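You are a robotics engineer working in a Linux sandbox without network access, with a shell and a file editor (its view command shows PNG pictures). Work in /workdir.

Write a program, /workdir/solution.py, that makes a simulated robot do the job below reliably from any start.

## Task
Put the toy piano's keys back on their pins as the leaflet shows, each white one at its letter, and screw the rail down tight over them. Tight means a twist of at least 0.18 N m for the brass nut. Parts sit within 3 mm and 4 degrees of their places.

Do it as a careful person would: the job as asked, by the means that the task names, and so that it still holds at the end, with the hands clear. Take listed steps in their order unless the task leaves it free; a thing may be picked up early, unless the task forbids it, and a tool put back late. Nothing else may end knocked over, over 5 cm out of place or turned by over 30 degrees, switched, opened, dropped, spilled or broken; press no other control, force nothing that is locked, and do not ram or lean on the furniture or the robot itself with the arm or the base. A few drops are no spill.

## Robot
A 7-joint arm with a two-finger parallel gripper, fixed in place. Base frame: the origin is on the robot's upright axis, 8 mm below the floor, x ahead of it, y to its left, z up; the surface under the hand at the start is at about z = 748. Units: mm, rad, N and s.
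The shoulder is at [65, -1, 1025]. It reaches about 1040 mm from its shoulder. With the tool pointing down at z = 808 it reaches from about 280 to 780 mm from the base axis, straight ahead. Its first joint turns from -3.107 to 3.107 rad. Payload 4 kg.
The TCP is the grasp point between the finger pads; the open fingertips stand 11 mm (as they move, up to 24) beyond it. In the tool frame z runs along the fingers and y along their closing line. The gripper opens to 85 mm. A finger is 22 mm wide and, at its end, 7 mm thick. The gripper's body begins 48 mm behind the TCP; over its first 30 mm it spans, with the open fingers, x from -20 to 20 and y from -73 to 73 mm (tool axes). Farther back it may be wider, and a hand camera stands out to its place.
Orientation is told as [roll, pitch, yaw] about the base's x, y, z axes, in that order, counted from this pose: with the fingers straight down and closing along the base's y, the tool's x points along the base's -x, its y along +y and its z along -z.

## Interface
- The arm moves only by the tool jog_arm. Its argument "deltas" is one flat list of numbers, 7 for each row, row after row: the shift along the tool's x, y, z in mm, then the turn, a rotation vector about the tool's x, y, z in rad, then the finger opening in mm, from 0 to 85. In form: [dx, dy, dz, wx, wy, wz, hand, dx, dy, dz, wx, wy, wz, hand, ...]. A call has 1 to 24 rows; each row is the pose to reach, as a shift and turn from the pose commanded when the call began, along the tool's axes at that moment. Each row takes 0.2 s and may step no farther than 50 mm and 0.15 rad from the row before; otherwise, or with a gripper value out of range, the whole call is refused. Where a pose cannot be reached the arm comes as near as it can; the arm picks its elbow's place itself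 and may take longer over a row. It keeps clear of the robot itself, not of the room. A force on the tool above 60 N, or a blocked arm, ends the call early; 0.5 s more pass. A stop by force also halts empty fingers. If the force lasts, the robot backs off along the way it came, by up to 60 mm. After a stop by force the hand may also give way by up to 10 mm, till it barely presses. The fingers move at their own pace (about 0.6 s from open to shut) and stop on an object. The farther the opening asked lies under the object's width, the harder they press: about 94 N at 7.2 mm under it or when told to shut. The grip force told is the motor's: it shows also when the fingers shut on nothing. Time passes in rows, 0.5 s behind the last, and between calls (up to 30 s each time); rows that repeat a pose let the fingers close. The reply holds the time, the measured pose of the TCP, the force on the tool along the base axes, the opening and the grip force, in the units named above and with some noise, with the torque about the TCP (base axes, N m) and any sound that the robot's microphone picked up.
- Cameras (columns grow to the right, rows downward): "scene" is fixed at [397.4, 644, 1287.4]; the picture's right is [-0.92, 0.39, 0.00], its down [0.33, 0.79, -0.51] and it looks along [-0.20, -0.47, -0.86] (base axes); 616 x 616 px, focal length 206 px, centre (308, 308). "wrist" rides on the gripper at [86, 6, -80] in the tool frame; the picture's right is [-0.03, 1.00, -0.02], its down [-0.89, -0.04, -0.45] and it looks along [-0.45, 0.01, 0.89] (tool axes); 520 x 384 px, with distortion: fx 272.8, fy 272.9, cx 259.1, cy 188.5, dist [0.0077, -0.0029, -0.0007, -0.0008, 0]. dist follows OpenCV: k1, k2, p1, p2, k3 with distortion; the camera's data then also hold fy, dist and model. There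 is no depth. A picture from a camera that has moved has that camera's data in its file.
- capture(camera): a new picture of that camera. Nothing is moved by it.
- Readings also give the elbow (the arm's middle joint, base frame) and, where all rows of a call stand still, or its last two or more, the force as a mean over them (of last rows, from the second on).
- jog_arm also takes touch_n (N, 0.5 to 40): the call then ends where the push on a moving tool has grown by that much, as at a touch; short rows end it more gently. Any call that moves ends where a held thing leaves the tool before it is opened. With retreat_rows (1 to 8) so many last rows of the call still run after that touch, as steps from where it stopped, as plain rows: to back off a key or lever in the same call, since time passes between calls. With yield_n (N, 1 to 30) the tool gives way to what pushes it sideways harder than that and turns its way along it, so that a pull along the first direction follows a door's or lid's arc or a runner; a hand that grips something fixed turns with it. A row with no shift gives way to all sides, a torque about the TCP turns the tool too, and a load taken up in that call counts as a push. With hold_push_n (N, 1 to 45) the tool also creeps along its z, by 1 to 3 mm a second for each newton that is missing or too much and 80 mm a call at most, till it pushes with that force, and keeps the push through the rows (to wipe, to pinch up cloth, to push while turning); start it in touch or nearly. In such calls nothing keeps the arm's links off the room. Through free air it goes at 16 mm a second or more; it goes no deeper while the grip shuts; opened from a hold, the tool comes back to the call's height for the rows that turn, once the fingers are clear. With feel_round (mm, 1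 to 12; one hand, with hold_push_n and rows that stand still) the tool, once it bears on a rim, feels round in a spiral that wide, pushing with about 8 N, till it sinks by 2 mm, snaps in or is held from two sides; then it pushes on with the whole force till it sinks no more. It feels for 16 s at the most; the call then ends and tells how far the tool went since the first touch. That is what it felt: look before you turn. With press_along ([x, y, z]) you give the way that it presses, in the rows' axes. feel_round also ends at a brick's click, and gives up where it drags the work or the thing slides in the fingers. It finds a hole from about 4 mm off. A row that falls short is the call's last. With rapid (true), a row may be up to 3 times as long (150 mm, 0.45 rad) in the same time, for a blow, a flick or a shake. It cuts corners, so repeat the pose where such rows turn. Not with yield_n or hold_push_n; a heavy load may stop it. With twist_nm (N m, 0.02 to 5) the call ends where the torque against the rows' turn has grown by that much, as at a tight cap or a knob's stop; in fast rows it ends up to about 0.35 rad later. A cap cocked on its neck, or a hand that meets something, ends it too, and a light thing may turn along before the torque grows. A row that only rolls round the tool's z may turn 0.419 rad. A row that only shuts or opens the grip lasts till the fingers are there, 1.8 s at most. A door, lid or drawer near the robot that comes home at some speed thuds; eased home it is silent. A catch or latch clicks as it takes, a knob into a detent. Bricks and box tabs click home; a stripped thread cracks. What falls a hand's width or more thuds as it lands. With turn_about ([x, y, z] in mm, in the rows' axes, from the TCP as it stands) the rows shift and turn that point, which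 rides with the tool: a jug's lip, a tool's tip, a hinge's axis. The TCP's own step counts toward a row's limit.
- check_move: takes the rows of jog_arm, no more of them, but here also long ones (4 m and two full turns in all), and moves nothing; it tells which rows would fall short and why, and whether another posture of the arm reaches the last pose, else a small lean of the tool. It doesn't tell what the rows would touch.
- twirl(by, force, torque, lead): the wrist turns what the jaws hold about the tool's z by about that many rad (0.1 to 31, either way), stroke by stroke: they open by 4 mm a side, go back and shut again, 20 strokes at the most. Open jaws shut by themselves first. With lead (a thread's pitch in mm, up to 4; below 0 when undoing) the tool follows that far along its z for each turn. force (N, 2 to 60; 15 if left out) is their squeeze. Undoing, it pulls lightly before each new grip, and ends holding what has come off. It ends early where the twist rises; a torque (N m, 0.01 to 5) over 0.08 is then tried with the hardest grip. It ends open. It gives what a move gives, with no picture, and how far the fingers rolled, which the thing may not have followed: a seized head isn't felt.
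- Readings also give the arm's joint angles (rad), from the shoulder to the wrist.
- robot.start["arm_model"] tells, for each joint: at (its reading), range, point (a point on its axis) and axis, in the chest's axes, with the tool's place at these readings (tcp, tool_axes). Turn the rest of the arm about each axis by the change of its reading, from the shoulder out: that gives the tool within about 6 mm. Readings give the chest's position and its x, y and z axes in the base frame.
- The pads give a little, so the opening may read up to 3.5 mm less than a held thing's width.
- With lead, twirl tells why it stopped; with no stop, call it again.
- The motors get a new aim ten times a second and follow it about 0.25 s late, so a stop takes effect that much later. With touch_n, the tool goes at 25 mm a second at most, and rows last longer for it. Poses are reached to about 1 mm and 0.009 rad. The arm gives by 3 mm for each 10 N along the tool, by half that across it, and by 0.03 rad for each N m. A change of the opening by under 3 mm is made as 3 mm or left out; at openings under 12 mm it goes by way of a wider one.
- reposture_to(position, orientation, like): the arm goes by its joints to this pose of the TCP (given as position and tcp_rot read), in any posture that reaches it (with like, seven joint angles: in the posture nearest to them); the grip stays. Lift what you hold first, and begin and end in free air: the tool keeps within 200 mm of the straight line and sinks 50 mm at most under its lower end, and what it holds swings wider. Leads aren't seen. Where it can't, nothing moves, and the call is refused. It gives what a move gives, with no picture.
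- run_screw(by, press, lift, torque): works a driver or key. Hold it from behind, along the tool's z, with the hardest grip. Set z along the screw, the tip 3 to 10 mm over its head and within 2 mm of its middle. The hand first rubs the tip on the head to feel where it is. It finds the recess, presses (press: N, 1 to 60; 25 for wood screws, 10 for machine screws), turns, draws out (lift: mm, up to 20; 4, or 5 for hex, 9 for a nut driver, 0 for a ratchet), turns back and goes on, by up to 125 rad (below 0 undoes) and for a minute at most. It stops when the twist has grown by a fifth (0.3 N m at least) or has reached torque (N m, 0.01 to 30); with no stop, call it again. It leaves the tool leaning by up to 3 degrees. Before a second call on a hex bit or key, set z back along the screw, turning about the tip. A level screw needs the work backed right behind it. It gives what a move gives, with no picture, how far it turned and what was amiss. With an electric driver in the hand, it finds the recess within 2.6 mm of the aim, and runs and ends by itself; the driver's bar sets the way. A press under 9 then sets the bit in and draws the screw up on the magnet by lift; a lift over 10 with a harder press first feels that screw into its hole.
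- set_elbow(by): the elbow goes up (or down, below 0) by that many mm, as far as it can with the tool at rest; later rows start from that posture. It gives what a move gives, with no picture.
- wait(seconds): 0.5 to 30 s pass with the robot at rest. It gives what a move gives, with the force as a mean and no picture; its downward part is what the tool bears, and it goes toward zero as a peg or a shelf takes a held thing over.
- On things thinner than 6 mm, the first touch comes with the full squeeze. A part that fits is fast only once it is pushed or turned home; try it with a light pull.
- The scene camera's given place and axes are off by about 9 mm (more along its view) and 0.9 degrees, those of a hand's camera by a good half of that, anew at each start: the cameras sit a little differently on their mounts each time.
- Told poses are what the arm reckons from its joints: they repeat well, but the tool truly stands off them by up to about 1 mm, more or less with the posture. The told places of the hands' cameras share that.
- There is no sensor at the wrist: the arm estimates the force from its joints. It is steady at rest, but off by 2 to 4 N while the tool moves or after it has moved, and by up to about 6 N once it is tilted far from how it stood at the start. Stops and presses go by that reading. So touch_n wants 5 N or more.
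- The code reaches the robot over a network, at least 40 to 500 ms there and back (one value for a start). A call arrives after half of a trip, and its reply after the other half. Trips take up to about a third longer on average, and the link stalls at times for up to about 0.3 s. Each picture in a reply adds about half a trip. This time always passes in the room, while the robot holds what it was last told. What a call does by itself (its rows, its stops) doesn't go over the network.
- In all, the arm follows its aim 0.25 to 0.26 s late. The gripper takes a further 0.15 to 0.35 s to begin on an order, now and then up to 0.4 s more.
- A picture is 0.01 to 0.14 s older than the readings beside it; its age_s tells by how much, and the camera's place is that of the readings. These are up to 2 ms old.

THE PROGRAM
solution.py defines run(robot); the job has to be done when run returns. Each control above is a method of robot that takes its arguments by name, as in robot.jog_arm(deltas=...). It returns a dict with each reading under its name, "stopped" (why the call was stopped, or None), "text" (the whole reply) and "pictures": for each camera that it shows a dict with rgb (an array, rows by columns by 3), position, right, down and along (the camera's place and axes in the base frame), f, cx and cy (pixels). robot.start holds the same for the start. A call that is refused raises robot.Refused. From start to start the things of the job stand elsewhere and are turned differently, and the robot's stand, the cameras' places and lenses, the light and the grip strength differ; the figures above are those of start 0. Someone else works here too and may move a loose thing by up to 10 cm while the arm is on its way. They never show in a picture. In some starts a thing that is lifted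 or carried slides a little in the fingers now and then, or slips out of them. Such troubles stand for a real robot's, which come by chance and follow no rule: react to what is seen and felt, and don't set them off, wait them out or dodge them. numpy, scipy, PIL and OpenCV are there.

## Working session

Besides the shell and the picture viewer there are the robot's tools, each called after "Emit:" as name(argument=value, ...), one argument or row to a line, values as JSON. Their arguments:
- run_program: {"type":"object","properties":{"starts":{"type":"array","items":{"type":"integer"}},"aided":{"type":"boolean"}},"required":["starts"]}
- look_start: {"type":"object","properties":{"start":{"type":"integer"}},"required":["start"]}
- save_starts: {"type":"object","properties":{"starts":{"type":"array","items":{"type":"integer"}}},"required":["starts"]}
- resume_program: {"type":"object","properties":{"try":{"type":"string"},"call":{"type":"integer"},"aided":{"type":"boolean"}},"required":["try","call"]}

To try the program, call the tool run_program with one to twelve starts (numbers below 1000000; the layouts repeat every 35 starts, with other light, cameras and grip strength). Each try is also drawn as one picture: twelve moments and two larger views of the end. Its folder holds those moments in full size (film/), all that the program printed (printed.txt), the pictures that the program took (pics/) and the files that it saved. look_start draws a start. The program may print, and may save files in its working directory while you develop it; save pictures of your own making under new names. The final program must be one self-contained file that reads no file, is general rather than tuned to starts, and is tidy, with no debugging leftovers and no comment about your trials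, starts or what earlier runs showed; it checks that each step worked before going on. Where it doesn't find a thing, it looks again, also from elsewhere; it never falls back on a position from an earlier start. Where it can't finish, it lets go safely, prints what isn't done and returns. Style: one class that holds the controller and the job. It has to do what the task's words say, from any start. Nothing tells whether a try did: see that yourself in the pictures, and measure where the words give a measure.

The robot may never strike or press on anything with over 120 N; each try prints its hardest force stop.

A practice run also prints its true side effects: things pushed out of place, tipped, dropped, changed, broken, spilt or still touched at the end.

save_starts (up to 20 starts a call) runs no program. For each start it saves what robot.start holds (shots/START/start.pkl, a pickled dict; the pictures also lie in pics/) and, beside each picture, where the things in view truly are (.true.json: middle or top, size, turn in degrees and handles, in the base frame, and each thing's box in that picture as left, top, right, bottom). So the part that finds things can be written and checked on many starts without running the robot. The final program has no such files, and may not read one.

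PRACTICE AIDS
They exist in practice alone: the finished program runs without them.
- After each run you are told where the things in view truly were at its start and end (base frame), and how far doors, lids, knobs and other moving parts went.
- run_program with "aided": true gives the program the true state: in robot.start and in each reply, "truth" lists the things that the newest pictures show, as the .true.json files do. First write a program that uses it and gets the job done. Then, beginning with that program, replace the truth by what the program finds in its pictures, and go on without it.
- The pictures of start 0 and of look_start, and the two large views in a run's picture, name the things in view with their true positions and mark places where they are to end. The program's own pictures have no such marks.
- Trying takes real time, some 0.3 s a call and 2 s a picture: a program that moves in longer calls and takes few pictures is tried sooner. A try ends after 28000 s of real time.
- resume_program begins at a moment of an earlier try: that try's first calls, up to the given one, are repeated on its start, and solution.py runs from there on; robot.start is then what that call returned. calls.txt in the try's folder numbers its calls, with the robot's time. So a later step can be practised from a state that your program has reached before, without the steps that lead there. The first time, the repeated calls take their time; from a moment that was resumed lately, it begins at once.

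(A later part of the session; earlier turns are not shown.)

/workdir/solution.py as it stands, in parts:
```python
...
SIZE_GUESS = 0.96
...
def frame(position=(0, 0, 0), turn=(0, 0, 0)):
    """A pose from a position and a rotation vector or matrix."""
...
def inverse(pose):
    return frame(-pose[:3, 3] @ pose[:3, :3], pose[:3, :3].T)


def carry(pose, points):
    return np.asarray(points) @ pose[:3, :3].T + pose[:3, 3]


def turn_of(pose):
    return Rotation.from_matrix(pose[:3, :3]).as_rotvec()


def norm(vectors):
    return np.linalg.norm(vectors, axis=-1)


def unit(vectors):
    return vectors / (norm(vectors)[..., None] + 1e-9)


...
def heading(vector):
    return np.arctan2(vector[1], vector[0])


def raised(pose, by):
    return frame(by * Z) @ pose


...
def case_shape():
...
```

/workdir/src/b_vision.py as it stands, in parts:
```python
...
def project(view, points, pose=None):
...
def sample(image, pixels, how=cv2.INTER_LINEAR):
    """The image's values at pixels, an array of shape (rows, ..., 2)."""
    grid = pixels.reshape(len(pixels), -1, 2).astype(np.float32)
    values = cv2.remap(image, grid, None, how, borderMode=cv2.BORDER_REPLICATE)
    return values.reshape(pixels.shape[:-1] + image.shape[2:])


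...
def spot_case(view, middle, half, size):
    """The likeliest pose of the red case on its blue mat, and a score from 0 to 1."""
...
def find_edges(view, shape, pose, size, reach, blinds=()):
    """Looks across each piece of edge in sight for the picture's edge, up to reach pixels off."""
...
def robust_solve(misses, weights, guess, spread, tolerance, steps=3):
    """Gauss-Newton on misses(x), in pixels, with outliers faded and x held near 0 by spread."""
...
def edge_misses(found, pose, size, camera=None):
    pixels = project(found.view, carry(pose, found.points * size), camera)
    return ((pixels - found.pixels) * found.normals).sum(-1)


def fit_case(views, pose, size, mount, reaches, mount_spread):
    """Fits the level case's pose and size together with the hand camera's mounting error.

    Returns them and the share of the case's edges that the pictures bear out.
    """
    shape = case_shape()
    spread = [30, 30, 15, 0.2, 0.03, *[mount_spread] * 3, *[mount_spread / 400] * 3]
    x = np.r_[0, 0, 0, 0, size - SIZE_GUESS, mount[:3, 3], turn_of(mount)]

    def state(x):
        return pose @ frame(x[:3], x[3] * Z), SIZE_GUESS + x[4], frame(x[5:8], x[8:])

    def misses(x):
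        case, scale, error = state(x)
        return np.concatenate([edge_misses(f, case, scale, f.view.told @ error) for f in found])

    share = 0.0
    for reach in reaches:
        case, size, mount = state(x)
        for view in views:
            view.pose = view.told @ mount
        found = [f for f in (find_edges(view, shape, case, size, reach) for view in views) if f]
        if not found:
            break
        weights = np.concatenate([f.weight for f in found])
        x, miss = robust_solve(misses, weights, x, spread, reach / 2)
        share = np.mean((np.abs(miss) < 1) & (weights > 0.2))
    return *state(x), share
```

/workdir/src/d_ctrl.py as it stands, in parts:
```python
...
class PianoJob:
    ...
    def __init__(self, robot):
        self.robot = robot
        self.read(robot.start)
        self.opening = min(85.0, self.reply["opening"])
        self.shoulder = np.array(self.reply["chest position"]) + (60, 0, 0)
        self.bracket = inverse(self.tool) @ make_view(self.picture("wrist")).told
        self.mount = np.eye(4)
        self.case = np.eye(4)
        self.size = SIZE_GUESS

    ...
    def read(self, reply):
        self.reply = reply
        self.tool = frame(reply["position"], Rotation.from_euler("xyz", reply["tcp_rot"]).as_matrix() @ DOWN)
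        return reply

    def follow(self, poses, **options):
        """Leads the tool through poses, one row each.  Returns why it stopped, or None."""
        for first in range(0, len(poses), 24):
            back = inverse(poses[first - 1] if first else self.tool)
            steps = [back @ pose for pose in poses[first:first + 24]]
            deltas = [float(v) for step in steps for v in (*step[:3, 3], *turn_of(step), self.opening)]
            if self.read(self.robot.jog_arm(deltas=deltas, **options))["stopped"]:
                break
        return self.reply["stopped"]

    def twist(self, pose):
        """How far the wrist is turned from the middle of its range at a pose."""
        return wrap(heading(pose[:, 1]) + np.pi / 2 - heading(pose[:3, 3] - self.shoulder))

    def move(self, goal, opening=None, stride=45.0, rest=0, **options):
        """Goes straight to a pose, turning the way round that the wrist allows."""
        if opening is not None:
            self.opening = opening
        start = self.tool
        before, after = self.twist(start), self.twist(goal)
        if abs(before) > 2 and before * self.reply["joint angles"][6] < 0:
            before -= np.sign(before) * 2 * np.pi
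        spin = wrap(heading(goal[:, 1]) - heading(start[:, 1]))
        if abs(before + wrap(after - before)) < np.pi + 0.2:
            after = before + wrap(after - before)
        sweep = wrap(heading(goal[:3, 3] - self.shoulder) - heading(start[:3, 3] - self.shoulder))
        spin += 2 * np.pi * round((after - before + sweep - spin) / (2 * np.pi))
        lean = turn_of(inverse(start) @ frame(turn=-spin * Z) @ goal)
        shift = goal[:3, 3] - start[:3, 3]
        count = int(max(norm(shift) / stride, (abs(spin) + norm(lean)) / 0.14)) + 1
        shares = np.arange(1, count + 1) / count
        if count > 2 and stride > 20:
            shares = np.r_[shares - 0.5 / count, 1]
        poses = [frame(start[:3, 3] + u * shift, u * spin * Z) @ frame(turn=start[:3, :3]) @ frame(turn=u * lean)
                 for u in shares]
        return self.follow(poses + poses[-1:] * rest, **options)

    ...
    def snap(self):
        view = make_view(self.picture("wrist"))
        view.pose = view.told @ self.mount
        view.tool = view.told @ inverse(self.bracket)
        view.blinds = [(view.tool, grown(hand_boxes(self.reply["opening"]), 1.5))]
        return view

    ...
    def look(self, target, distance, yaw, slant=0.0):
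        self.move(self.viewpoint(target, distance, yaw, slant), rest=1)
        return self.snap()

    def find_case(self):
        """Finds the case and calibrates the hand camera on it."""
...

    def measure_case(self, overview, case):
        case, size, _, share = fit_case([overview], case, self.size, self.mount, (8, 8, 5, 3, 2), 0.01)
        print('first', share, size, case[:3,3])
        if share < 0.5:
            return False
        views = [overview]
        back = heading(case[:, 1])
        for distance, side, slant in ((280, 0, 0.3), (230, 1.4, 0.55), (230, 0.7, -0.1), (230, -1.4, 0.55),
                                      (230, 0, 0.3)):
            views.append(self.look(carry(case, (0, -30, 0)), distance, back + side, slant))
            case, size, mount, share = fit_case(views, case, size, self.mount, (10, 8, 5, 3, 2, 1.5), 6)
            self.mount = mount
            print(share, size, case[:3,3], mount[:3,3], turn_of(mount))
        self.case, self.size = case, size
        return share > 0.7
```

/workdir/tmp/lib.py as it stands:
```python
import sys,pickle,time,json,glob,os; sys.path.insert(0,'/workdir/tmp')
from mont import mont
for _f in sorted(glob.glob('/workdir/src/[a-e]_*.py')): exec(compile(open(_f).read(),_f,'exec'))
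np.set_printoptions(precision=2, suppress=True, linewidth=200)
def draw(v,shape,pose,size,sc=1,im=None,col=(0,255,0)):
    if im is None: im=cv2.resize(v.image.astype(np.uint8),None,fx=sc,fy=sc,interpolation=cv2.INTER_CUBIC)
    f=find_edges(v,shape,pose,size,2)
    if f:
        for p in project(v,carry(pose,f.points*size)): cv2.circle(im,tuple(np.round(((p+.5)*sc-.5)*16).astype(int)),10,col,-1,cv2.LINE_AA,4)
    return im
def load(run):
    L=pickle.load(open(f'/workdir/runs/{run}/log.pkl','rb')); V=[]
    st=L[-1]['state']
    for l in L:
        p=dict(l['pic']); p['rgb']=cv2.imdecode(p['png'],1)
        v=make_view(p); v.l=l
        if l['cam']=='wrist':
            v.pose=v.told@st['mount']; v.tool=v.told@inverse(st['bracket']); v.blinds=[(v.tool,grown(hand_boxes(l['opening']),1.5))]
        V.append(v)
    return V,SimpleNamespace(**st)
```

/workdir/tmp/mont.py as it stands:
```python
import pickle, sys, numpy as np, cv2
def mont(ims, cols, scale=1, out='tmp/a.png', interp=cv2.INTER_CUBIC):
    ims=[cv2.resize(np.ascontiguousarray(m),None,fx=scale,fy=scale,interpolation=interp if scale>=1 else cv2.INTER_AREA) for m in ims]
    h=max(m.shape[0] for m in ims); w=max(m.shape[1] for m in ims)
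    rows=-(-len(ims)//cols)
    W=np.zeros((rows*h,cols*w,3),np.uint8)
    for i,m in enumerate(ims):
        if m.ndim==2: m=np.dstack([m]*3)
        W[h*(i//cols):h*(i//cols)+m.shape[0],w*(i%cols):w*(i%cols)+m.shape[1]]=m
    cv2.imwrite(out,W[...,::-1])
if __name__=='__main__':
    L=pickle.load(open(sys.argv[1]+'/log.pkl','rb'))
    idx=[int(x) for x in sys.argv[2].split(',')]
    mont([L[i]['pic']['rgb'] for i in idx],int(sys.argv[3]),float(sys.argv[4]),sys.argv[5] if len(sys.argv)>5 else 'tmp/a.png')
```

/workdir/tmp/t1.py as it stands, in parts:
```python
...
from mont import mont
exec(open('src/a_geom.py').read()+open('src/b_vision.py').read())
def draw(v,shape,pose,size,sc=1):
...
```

Emit:
run_program(
  starts=[6],
)

```text
start 6: the program ran to its end; ended at 49 s after 40 calls; force stops 0; side effects: none; picture: runs/006_start6/film.png
truly, at the start (base frame, mm): white piano key middle [538.0, 233.0, 753.0], turned -51.0 degrees; black piano key middle [181.0, 386.0, 759.0], turned 91.0 degrees; white piano key middle [613.0, 169.0, 753.0], turned 137.0 degrees; black piano key middle [164.0, 444.0, 759.0], turned 132.0 degrees; white piano key middle [228.0, 614.0, 753.0], turned -51.0 degrees; white piano key middle [574.0, 197.0, 753.0], turned -44.0 degrees; black piano key middle [126.0, 487.0, 759.0], turned -23.0 degrees; white piano key middle [332.0, 486.0, 753.0], turned -50.0 degrees; black piano key middle [409.0, 116.0, 759.0], turned 139.0 degrees; white piano key middle [312.0, 531.0, 753.0], turned -59.0 degrees; black piano key middle [444.0, 75.0, 759.0], turned 119.0 degrees; white piano key middle [250.0, 556.0, 753.0], turned -53.0 degrees; white piano key middle [670.0, 80.0, 751.0], turned 47.0 degrees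; stop rail middle [285.0, 226.0, 753.0], turned -65.0 degrees; brass nut middle [517.0, -76.0, 743.0], turned 36.0 degrees; brass nut middle [528.0, -1.0, 752.0], turned 18.0 degrees
truly, at the end (base frame, mm): white piano key middle [538.0, 233.0, 753.0], turned -51.0 degrees; black piano key middle [181.0, 386.0, 759.0], turned 91.0 degrees; white piano key middle [613.0, 169.0, 753.0], turned 137.0 degrees; black piano key middle [164.0, 444.0, 759.0], turned 132.0 degrees; white piano key middle [228.0, 614.0, 753.0], turned -51.0 degrees; white piano key middle [574.0, 197.0, 753.0], turned -44.0 degrees; black piano key middle [126.0, 487.0, 759.0], turned -23.0 degrees; white piano key middle [332.0, 486.0, 753.0], turned -50.0 degrees; black piano key middle [409.0, 116.0, 759.0], turned 139.0 degrees; white piano key middle [312.0, 531.0, 753.0], turned -59.0 degrees; black piano key middle [444.0, 75.0, 759.0], turned 119.0 degrees; white piano key middle [250.0, 556.0, 753.0], turned -53.0 degrees; white piano key middle [670.0, 80.0, 751.0], turned 47.0 degrees; stop rail middle [285.0, 226.0, 753.0], turned -65.0 degrees; brass nut middle [517.0, -76.0, 743.0], turned 36.0 degrees; brass nut middle [528.0, -1.0, 752.0], turned 18.0 degrees
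[0. 0. 0. 0. 0. 0.] 1 -> [-0.11 -0.57 -0.5 ] [-0.  0. -2.]
[0. 0. 0. 0. 0. 0.] 1 -> [-0.04 -0.5  -0.5 ] [-0.  0. -2.]
[0. 0. 0. 0. 0. 0.] 1 -> [-0.11 -0.57 -0.5 ] [-0.  0. -2.]
[0. 0. 0. 0. 0. 0.] 5 -> [-0.04 -0.5  -0.5 ] [-0.  0. -2.]
[-0.11 -0.57 -0.5 ] [-0.01  0.   -2.  ]
[0.  0.3 0.  0.  0.  0. ] 1 -> [-0.11 -0.57 -0.5 ] [-0.  0. -2.]
[0.  0.3 0.  0.  0.  0. ] 1 -> [-0.11 -0.57 -0.5 ] [-0.  0. -2.]
[0.  0.3 0.  0.  0.  0. ] 1 -> [ 0.33  0.37 -0.9 ] [-0.  1. -2.]
[-0.  -0.3 -0.  -0.  -0.  -0. ] 1 -> [-0.11 -0.57 -0.6 ] [-2.  0. -2.]
[-0.  -0.3 -0.  -0.  -0.  -0. ] 1 -> [ 0.02 -0.42 -0.8 ] [-0.  0. -2.]
[-0.  -0.3 -0.  -0.  -0.  -0. ] 1 -> [-0.04 -0.5  -0.7 ] [-0.  0. -2.]
[0.  0.1 0.  0.  0.  0. ] 1 -> [ 0.02 -0.42 -0.7 ] [-0.  0. -2.]
[0.  0.1 0.  0.  0.  0. ] 1 -> [-0.04 -0.5  -0.7 ] [-0.  0. -2.]
[0.  0.1 0.  0.  0.  0. ] 1 -> [-0.04 -0.5  -0.7 ] [-0.  0. -2.]
[0. 1. 0. 0. 0. 0.] 1 -> [ 0.6   0.53 -0.9 ] [-0.  0. -2.]
[0. 1. 0. 0. 0. 0.] 1 -> [-0.27  0.9  -0.6 ] [-0.  0. -2.]
[-0. -1. -0. -0. -0. -0.] 1 -> [-0.12  0.77 -0.7 ] [-0.  0. -2.]
[-0. -1. -0. -0. -0. -0.] 1 -> [ 0.1  -0.49 -0.6 ] [-0.  0. -2.]
[0.3 0.  0.  0.  0.  0. ] 3 -> [ 0.09 -0.35 -0.6 ] [-0.  0. -2.]
[0.3 0.  0.  0.  0.  0. ] 3 -> [ 0.09 -0.35 -0.6 ] [-0.  0. -2.]
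[-0.3 -0.  -0.  -0.  -0.  -0. ] 3 -> [ 0.09 -0.35 -0.6 ] [-0.  0. -2.]
[-0.3 -0.  -0.  -0.  -0.  -0. ] 3 -> [ 0.09 -0.35 -0.6 ] [-0.  0. -2.]
[0. 0. 0. 0. 0. 2.] 1 -> [ 0.09 -0.35 -0.6 ] [-0.  0. -2.]
[0. 0. 0. 0. 0. 2.] 1 -> [ 0.09 -0.35 -0.6 ] [-0.  0. -2.]
[0. 0. 0. 0. 0. 2.] 1 -> [ 0.09 -0.35 -0.6 ] [-0.  0. -2.]
[-0. -0. -0. -0. -0. -2.] 1 -> [ 0.09 -0.35 -0.6 ] [-0.  0. -2.]
[-0. -0. -0. -0. -0. -2.] 1 -> [ 0.09 -0.35 -0.6 ] [-0.  0. -2.]
[-0. -0. -0. -0. -0. -2.] 1 -> [ 0.09 -0.35 -0.6 ] [-0.  0. -2.]
[ 0.  0. 10.  0.  0.  0.] 5 -> [-0.   -0.36  9.4 ] [-0.  0. -2.]
[ 0.  0. 10.  0.  0.  0.] 5 -> [ 0.   -0.71 19.6 ] [-0.  0. -2.]
[ -0.  -0. -10.  -0.  -0.  -0.] 5 -> [-0.08 -0.29  8.8 ] [-0.  1. -2.]
[ -0.  -0. -10.  -0.  -0.  -0.] 5 -> [ 0.1  -0.63 -0.9 ] [-0.  1. -2.]
[0. 0. 3. 0. 0. 0.] 5 -> [-0.24 -0.58  1.8 ] [-0.  0. -2.]
[0. 0. 3. 0. 0. 0.] 5 -> [-0.35 -0.73  5.6 ] [-0.  0. -2.]
[0. 0. 3. 0. 0. 0.] 5 -> [ 0.15 -0.63  8.1 ] [-0.  0. -2.]
[0. 0. 5. 0. 0. 0.] 5 -> [ 0.09 -0.42 13.1 ] [-0.  0. -2.]
[0. 0. 5. 0. 0. 0.] 5 -> [ 0.47 -0.47 17.8 ] [-0.  1. -2.]
[0. 0. 5. 0. 0. 0.] 5 -> [-0.   -0.43 22.9 ] [-0.  0. -2.]
real 33 cpu 0 pics 1
```

View /workdir/tmp/a.png

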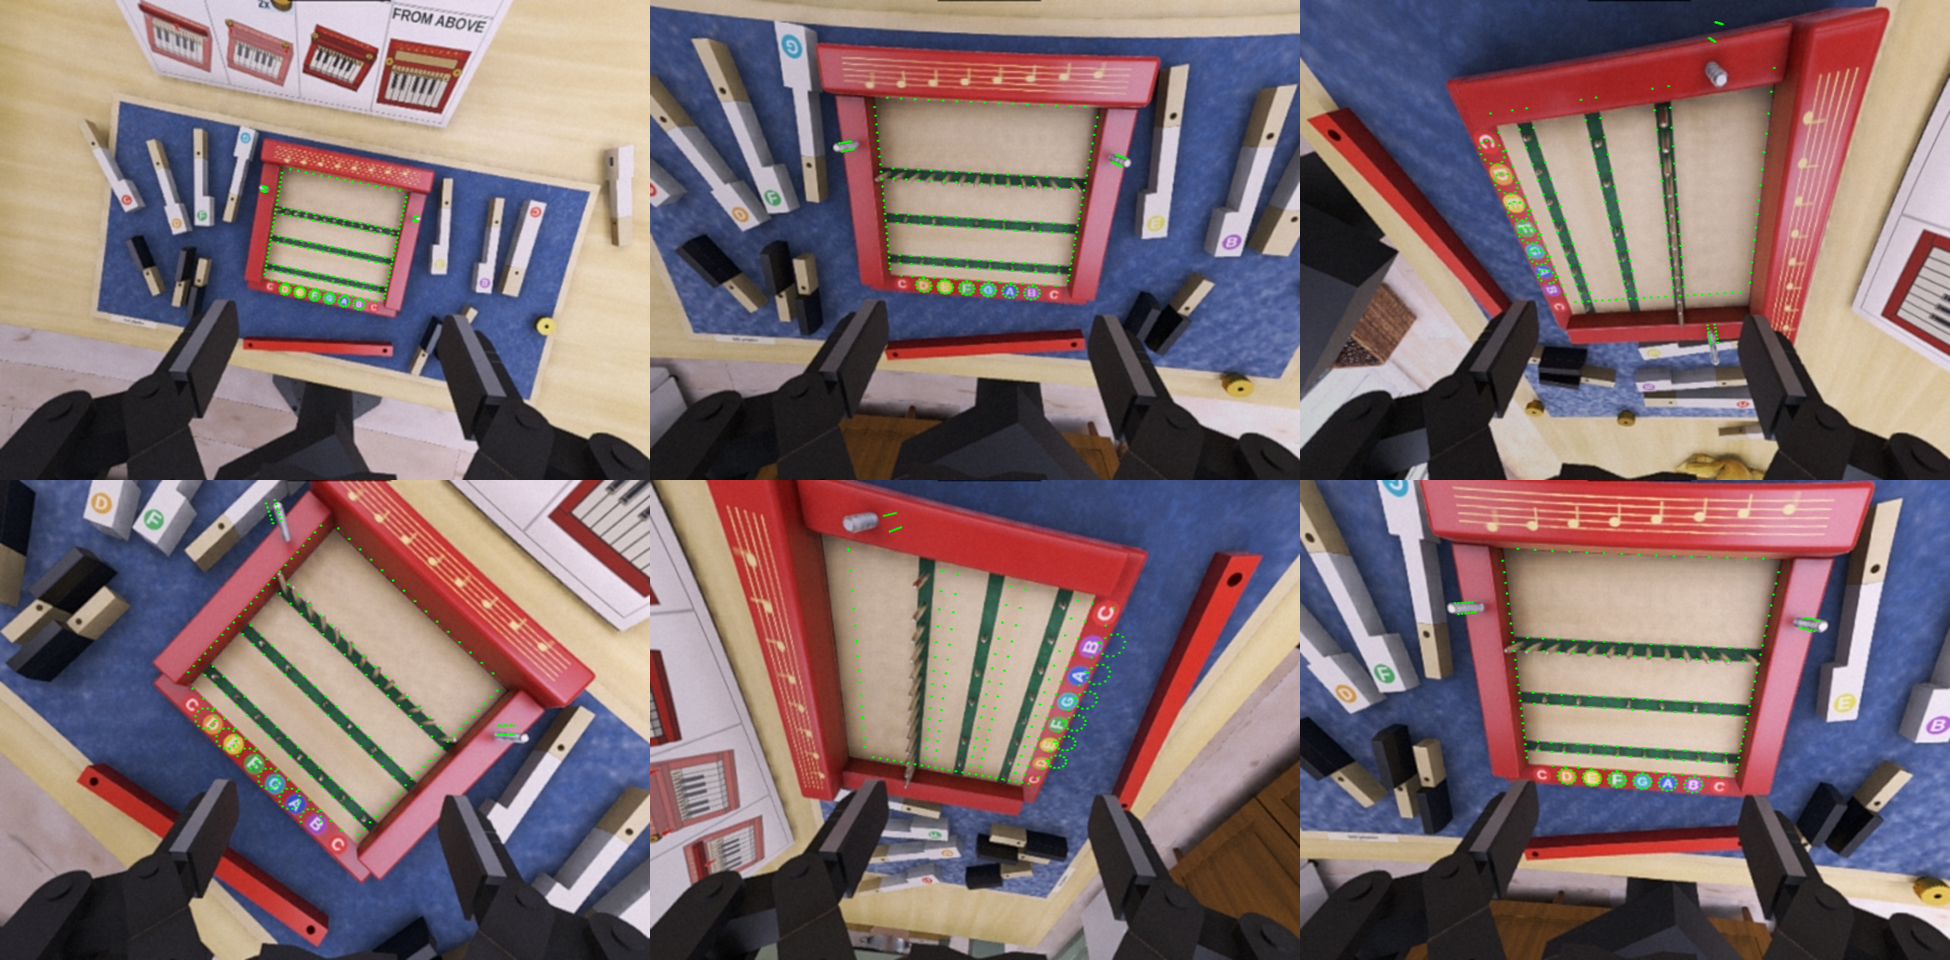

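```bash
cd /workdir
python3 - <<'E'
import re
s=open('src/b_vision.py').read()
i=s.index('def fit_case')
s=s[:i]+'''def best_placing(view, shape, poses, size):
    """Of many poses close to one another, the one whose edges lie best on the picture's."""
    found = find_edges(view, shape, poses[len(poses) // 2], size, 1)
    if found is None:
        return poses[len(poses) // 2]
    pixels = project(view, np.array([carry(pose, found.points * size) for pose in poses]))
    step = norm(sample(view.image, pixels + 1.5 * found.normals) - sample(view.image, pixels - 1.5 * found.normals))
    return poses[np.sqrt(step).sum(1).argmax()]


def fit_pose(views, shape, pose, size, spread, reaches, blinds=()):
    """Fits a shape's pose, given how far it may shift along and turn about its own axes.

    Returns the pose and the share of the edges in sight that the pictures bear out.
    """
    pivot = frame(shape.edges[:, :3].mean(0) * size)
    x, share = np.zeros(6), 0.0

    def state(x):
        return pose @ pivot @ frame(x[:3], x[3:]) @ inverse(pivot)

    def misses(x):
        placed = state(x)
        return np.concatenate([edge_misses(f, placed, size) for f in found])

    for reach in reaches:
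        found = [f for f in (find_edges(view, shape, state(x), size, reach, blinds) for view in views) if f]
        if not found:
            return pose, 0.0
        weights = np.concatenate([f.weight for f in found])
        x, miss = robust_solve(misses, weights, x, spread, reach / 2)
        share = np.mean((np.abs(miss) < 1) & (weights > 0.2))
    return state(x), share


def align_case(view, pose, size):
    """The case's pose as one picture shows it, from a guess that may be 25 mm off."""
    shape = case_shape()
    shifts = np.arange(-26, 27, 2)
    poses = [frame(view.pose[:3, :2] @ (a, b)) @ pose for a in shifts for b in shifts]
    pose = best_placing(view, shape, poses, size)
    return fit_pose([view], shape, pose, size, (10, 10, 10, 0.01, 0.01, 0.05), (5, 4, 3, 2, 1.5))


def calibrate(views, poses, size, mount):
    """Fits the level case's pose and size together with the hand camera's mounting error.

    poses holds the case's pose as each view alone shows it.  Returns the three results and
    the share of the case's edges that the pictures bear out.
    """
    shape, first = case_shape(), frame(poses[0][:3, 3], heading(poses[0][:, 0]) * Z)
    spread = [30, 30, 30, 0.2, 0.05, 8, 8, 8, 0.02, 0.02, 0.02]
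    x = np.r_[0, 0, 0, 0, size - SIZE_GUESS, mount[:3, 3], turn_of(mount)]

    def state(x):
        return first @ frame(x[:3], x[3] * Z), SIZE_GUESS + x[4], frame(x[5:8], x[8:])

    def misses(x):
        case, scale, error = state(x)
        return np.concatenate([edge_misses(f, case, scale, f.view.told @ error) for f in found])

    for tolerances in ((30, 5, 2), (1,), (0.7,)):
        found = [find_edges(view, shape, pose, size, 2) for view, pose in zip(views, poses)]
        weights = np.concatenate([f.weight for f in found])
        for tolerance in tolerances:
            x, miss = robust_solve(misses, weights, x, spread, tolerance)
        case, size, mount = state(x)
        poses = [case] * len(views)
        for view in views:
            view.pose = view.told @ mount
    return case, size, mount, np.mean((np.abs(miss) < 1) & (weights > 0.2))
'''
open('src/b_vision.py','w').write(s)
s=open('src/d_ctrl.py').read()
i=s.index('    def measure_case')
s=s[:i]+'''    def measure_case(self, overview, guess):
        case, share = align_case(overview, guess, self.size)
        if share < 0.6:
            return False
        views, poses = [overview], [case]
        back = heading(case[:, 1])
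        for distance, side, slant in ((240, 1.5, 0.6), (230, 1.1, -0.1), (230, -1.1, -0.1), (240, -1.5, 0.6),
                                      (215, 0, 0.35)):
            view = self.look(carry(case, (0, -30, 0)), distance, back + side, slant)
            pose, share = align_case(view, case, self.size)
            if share > 0.6:
                views.append(view)
                poses.append(pose)
        if len(views) < 5:
            return False
        *result, share = calibrate(views, poses, self.size, self.mount)
        print('calib', len(views), share, result[1], result[0][:3,3], result[2][:3,3], turn_of(result[2])*1000)  #DBG
        if share > 0.8:
            self.case, self.size, self.mount = result
        return share > 0.8
'''
s=s.replace('''        self.read(robot.start)
''','''        self.read(robot.start)
        self.aim = self.tool
''')
a=s.index('    def follow'); b=s.index('    def twist')
s=s[:a]+'''    def follow(self, poses, **options):
        """Leads the tool through poses, one row each.  Returns why it stopped, or None."""
        for first in range(0, len(poses), 24):
            start, rows = self.aim, poses[first:first + 24]
            steps = [inverse(start) @ pose for pose in rows]
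            deltas = [float(v) for step in steps for v in (*step[:3, 3], *turn_of(step), self.opening)]
            stopped = self.read(self.robot.jog_arm(deltas=deltas, **options))["stopped"]
            self.aim = frame(rows[-1][:3, 3], turn_of(rows[-1]))
            if stopped:
                way = unit(self.aim[:3, 3] - start[:3, 3])
                self.aim[:3, 3] += way * (way @ (self.tool[:3, 3] - self.aim[:3, 3]))
            off = inverse(self.aim) @ self.tool
            if stopped and (norm(off[:3, 3]) > 2.5 or norm(turn_of(off)) > 0.02):
                self.aim = self.tool
            if stopped:
                return stopped
        return None

'''+s[b:]
s=s.replace("        start = self.tool\n        before","        start = self.aim\n        before")
open('src/d_ctrl.py','w').write(s)
E
cat > tmp/t2.py <<'E'
exec(open('tmp/lib.py').read())
for r in ('005_start1','005_start6','005_start32'):
    V,st=load(r); V=V[2:8]
    for v in V: v.pose=v.told
    g,sc=spot_case(V[0],(*st.case[:2,3],784),400,.96)
    t0=time.time()
    c,sh=align_case(V[0],raised(g,-12),.96)
    A=[align_case(v,c,.96) for v in V]
    case,size,mount,share=calibrate(V,[a[0] for a in A],.96,np.eye(4))
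    print(sc,np.array([a[1] for a in A]),share,size,case[:3,3],mount[:3,3],turn_of(mount)*1000,time.time()-t0)
    print([ {k:x[k] for k in x if k!='name'} for v in load(r)[0][-1:] for x in v.l['truth'] if x['name'][:3] in('toy','blu')])
E
python3 tmp/t2.py
cat > src/exp1.py <<'E'
def experiment(s):
    s.find_case()
    back = heading(s.case[:, 1])
    for x, y, d in ((-250, 20, 330), (-370, -120, 330), (0, -160, 330), (340, -140, 330), (420, 20, 330), (240, 10, 330)):
        s.look(carry(s.case, (x, y, 0)), d, back)
        if s.reply['stopped']: print(s.reply['joint angles'], s.reply['stopped'])
    s.look(carry(s.case, (0, 180, 60)), 330, back, -0.35)
    s.move(s.case @ frame((0, -65, 120), np.pi/2*Z) @ frame(turn=np.pi*X), opening=13)
    goal = s.case @ frame((0, -65, 40), np.pi/2*Z) @ frame(turn=np.pi*X)
    s.move(goal, rest=1)
    e = inverse(goal) @ s.tool
    print('err', e[:3, 3], turn_of(e) * 1000, s.reply['force'])
    s.snap()
    for z in (27, 25, 23, 21):
        s.move(raised(goal, z - 40), stride=4, rest=2)
        print((inverse(s.case) @ s.tool)[2, 3].round(1), s.reply['force'][2], end='; ')
    s.move(raised(goal, 60))
E
cat src/[a-e]_*.py src/z_debug.py src/exp1.py > solution.py
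```

```text
0.7683873 [0.84 0.58 0.83 0.48 0.97 0.6 ] 0.8779342723004695 1.0019687711441783 [389.37 396.77 770.02] [  6.23  -5.34 -13.91] [-13.55   5.56   8.3 ] 0.3602907657623291
[]
0.74561054 [0.94 0.95 0.96 0.99 0.96 0.92] 0.9525401069518716 0.9632651323990744 [413.65 345.48 762.6 ] [ 2.15 -0.68 -3.03] [7.12 0.38 1.35] 0.3671457767486572
[]
0.688439 [0.91 0.88 0.68 0.95 0.97 0.95] 0.9540682414698163 0.9384796810868025 [330.89 521.74 775.39] [ 3.89 -0.65 -7.95] [8.54 1.62 0.4 ] 0.3466649055480957
[]
```

```bash
cd /workdir; python3 - <<'E'
s=open('src/b_vision.py').read()
a=s.index('    shifts = np.arange(-26'); b=s.index('def calibrate')
s=s[:a]+'''    shifts = np.arange(-28, 29, 2)
    best = (pose, 0.0)
    for depth in (0, -9, 9, -18, 18, -27, 27):
        poses = [frame(view.pose[:3, :3] @ (a, b, depth)) @ pose for a in shifts for b in shifts]
        fitted = fit_pose([view], shape, best_placing(view, shape, poses, size), size,
                          (10, 10, 10, 0.02, 0.02, 0.05), (5, 5, 4, 3, 2, 1.5))
        best = max(best, fitted, key=lambda result: result[1])
        if best[1] > 0.9:
            break
    return best


'''+s[b:]
open('src/b_vision.py','w').write(s)
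s=open('src/d_ctrl.py').read()
s=s.replace("if share > 0.6:\n                views","if share > 0.75:\n                views").replace("if share < 0.6:","if share < 0.7:")
open('src/d_ctrl.py','w').write(s)
E
python3 tmp/t2.py; cat src/[a-e]_*.py src/z_debug.py src/exp1.py > solution.py
```

```text
0.7683873 [0.9  0.96 0.96 0.98 0.97 0.95] 0.946843853820598 0.9765626839184609 [388.14 396.72 770.2 ] [ 4.18 -5.88 -9.19] [-13.6   15.27  -1.06] 0.990231990814209
[]
0.74561054 [0.93 0.95 0.97 0.99 0.96 0.92] 0.9532085561497327 0.9634246243934321 [413.65 345.48 762.6 ] [ 2.16 -0.67 -3.07] [7.11 0.34 1.37] 0.4225451946258545
[]
0.688439 [0.92 0.95 0.97 0.96 0.97 0.96] 0.9540682414698163 0.9382658664663076 [330.87 521.74 775.38] [ 3.89 -0.68 -7.88] [8.48 1.62 0.45] 0.4958221912384033
[]
```

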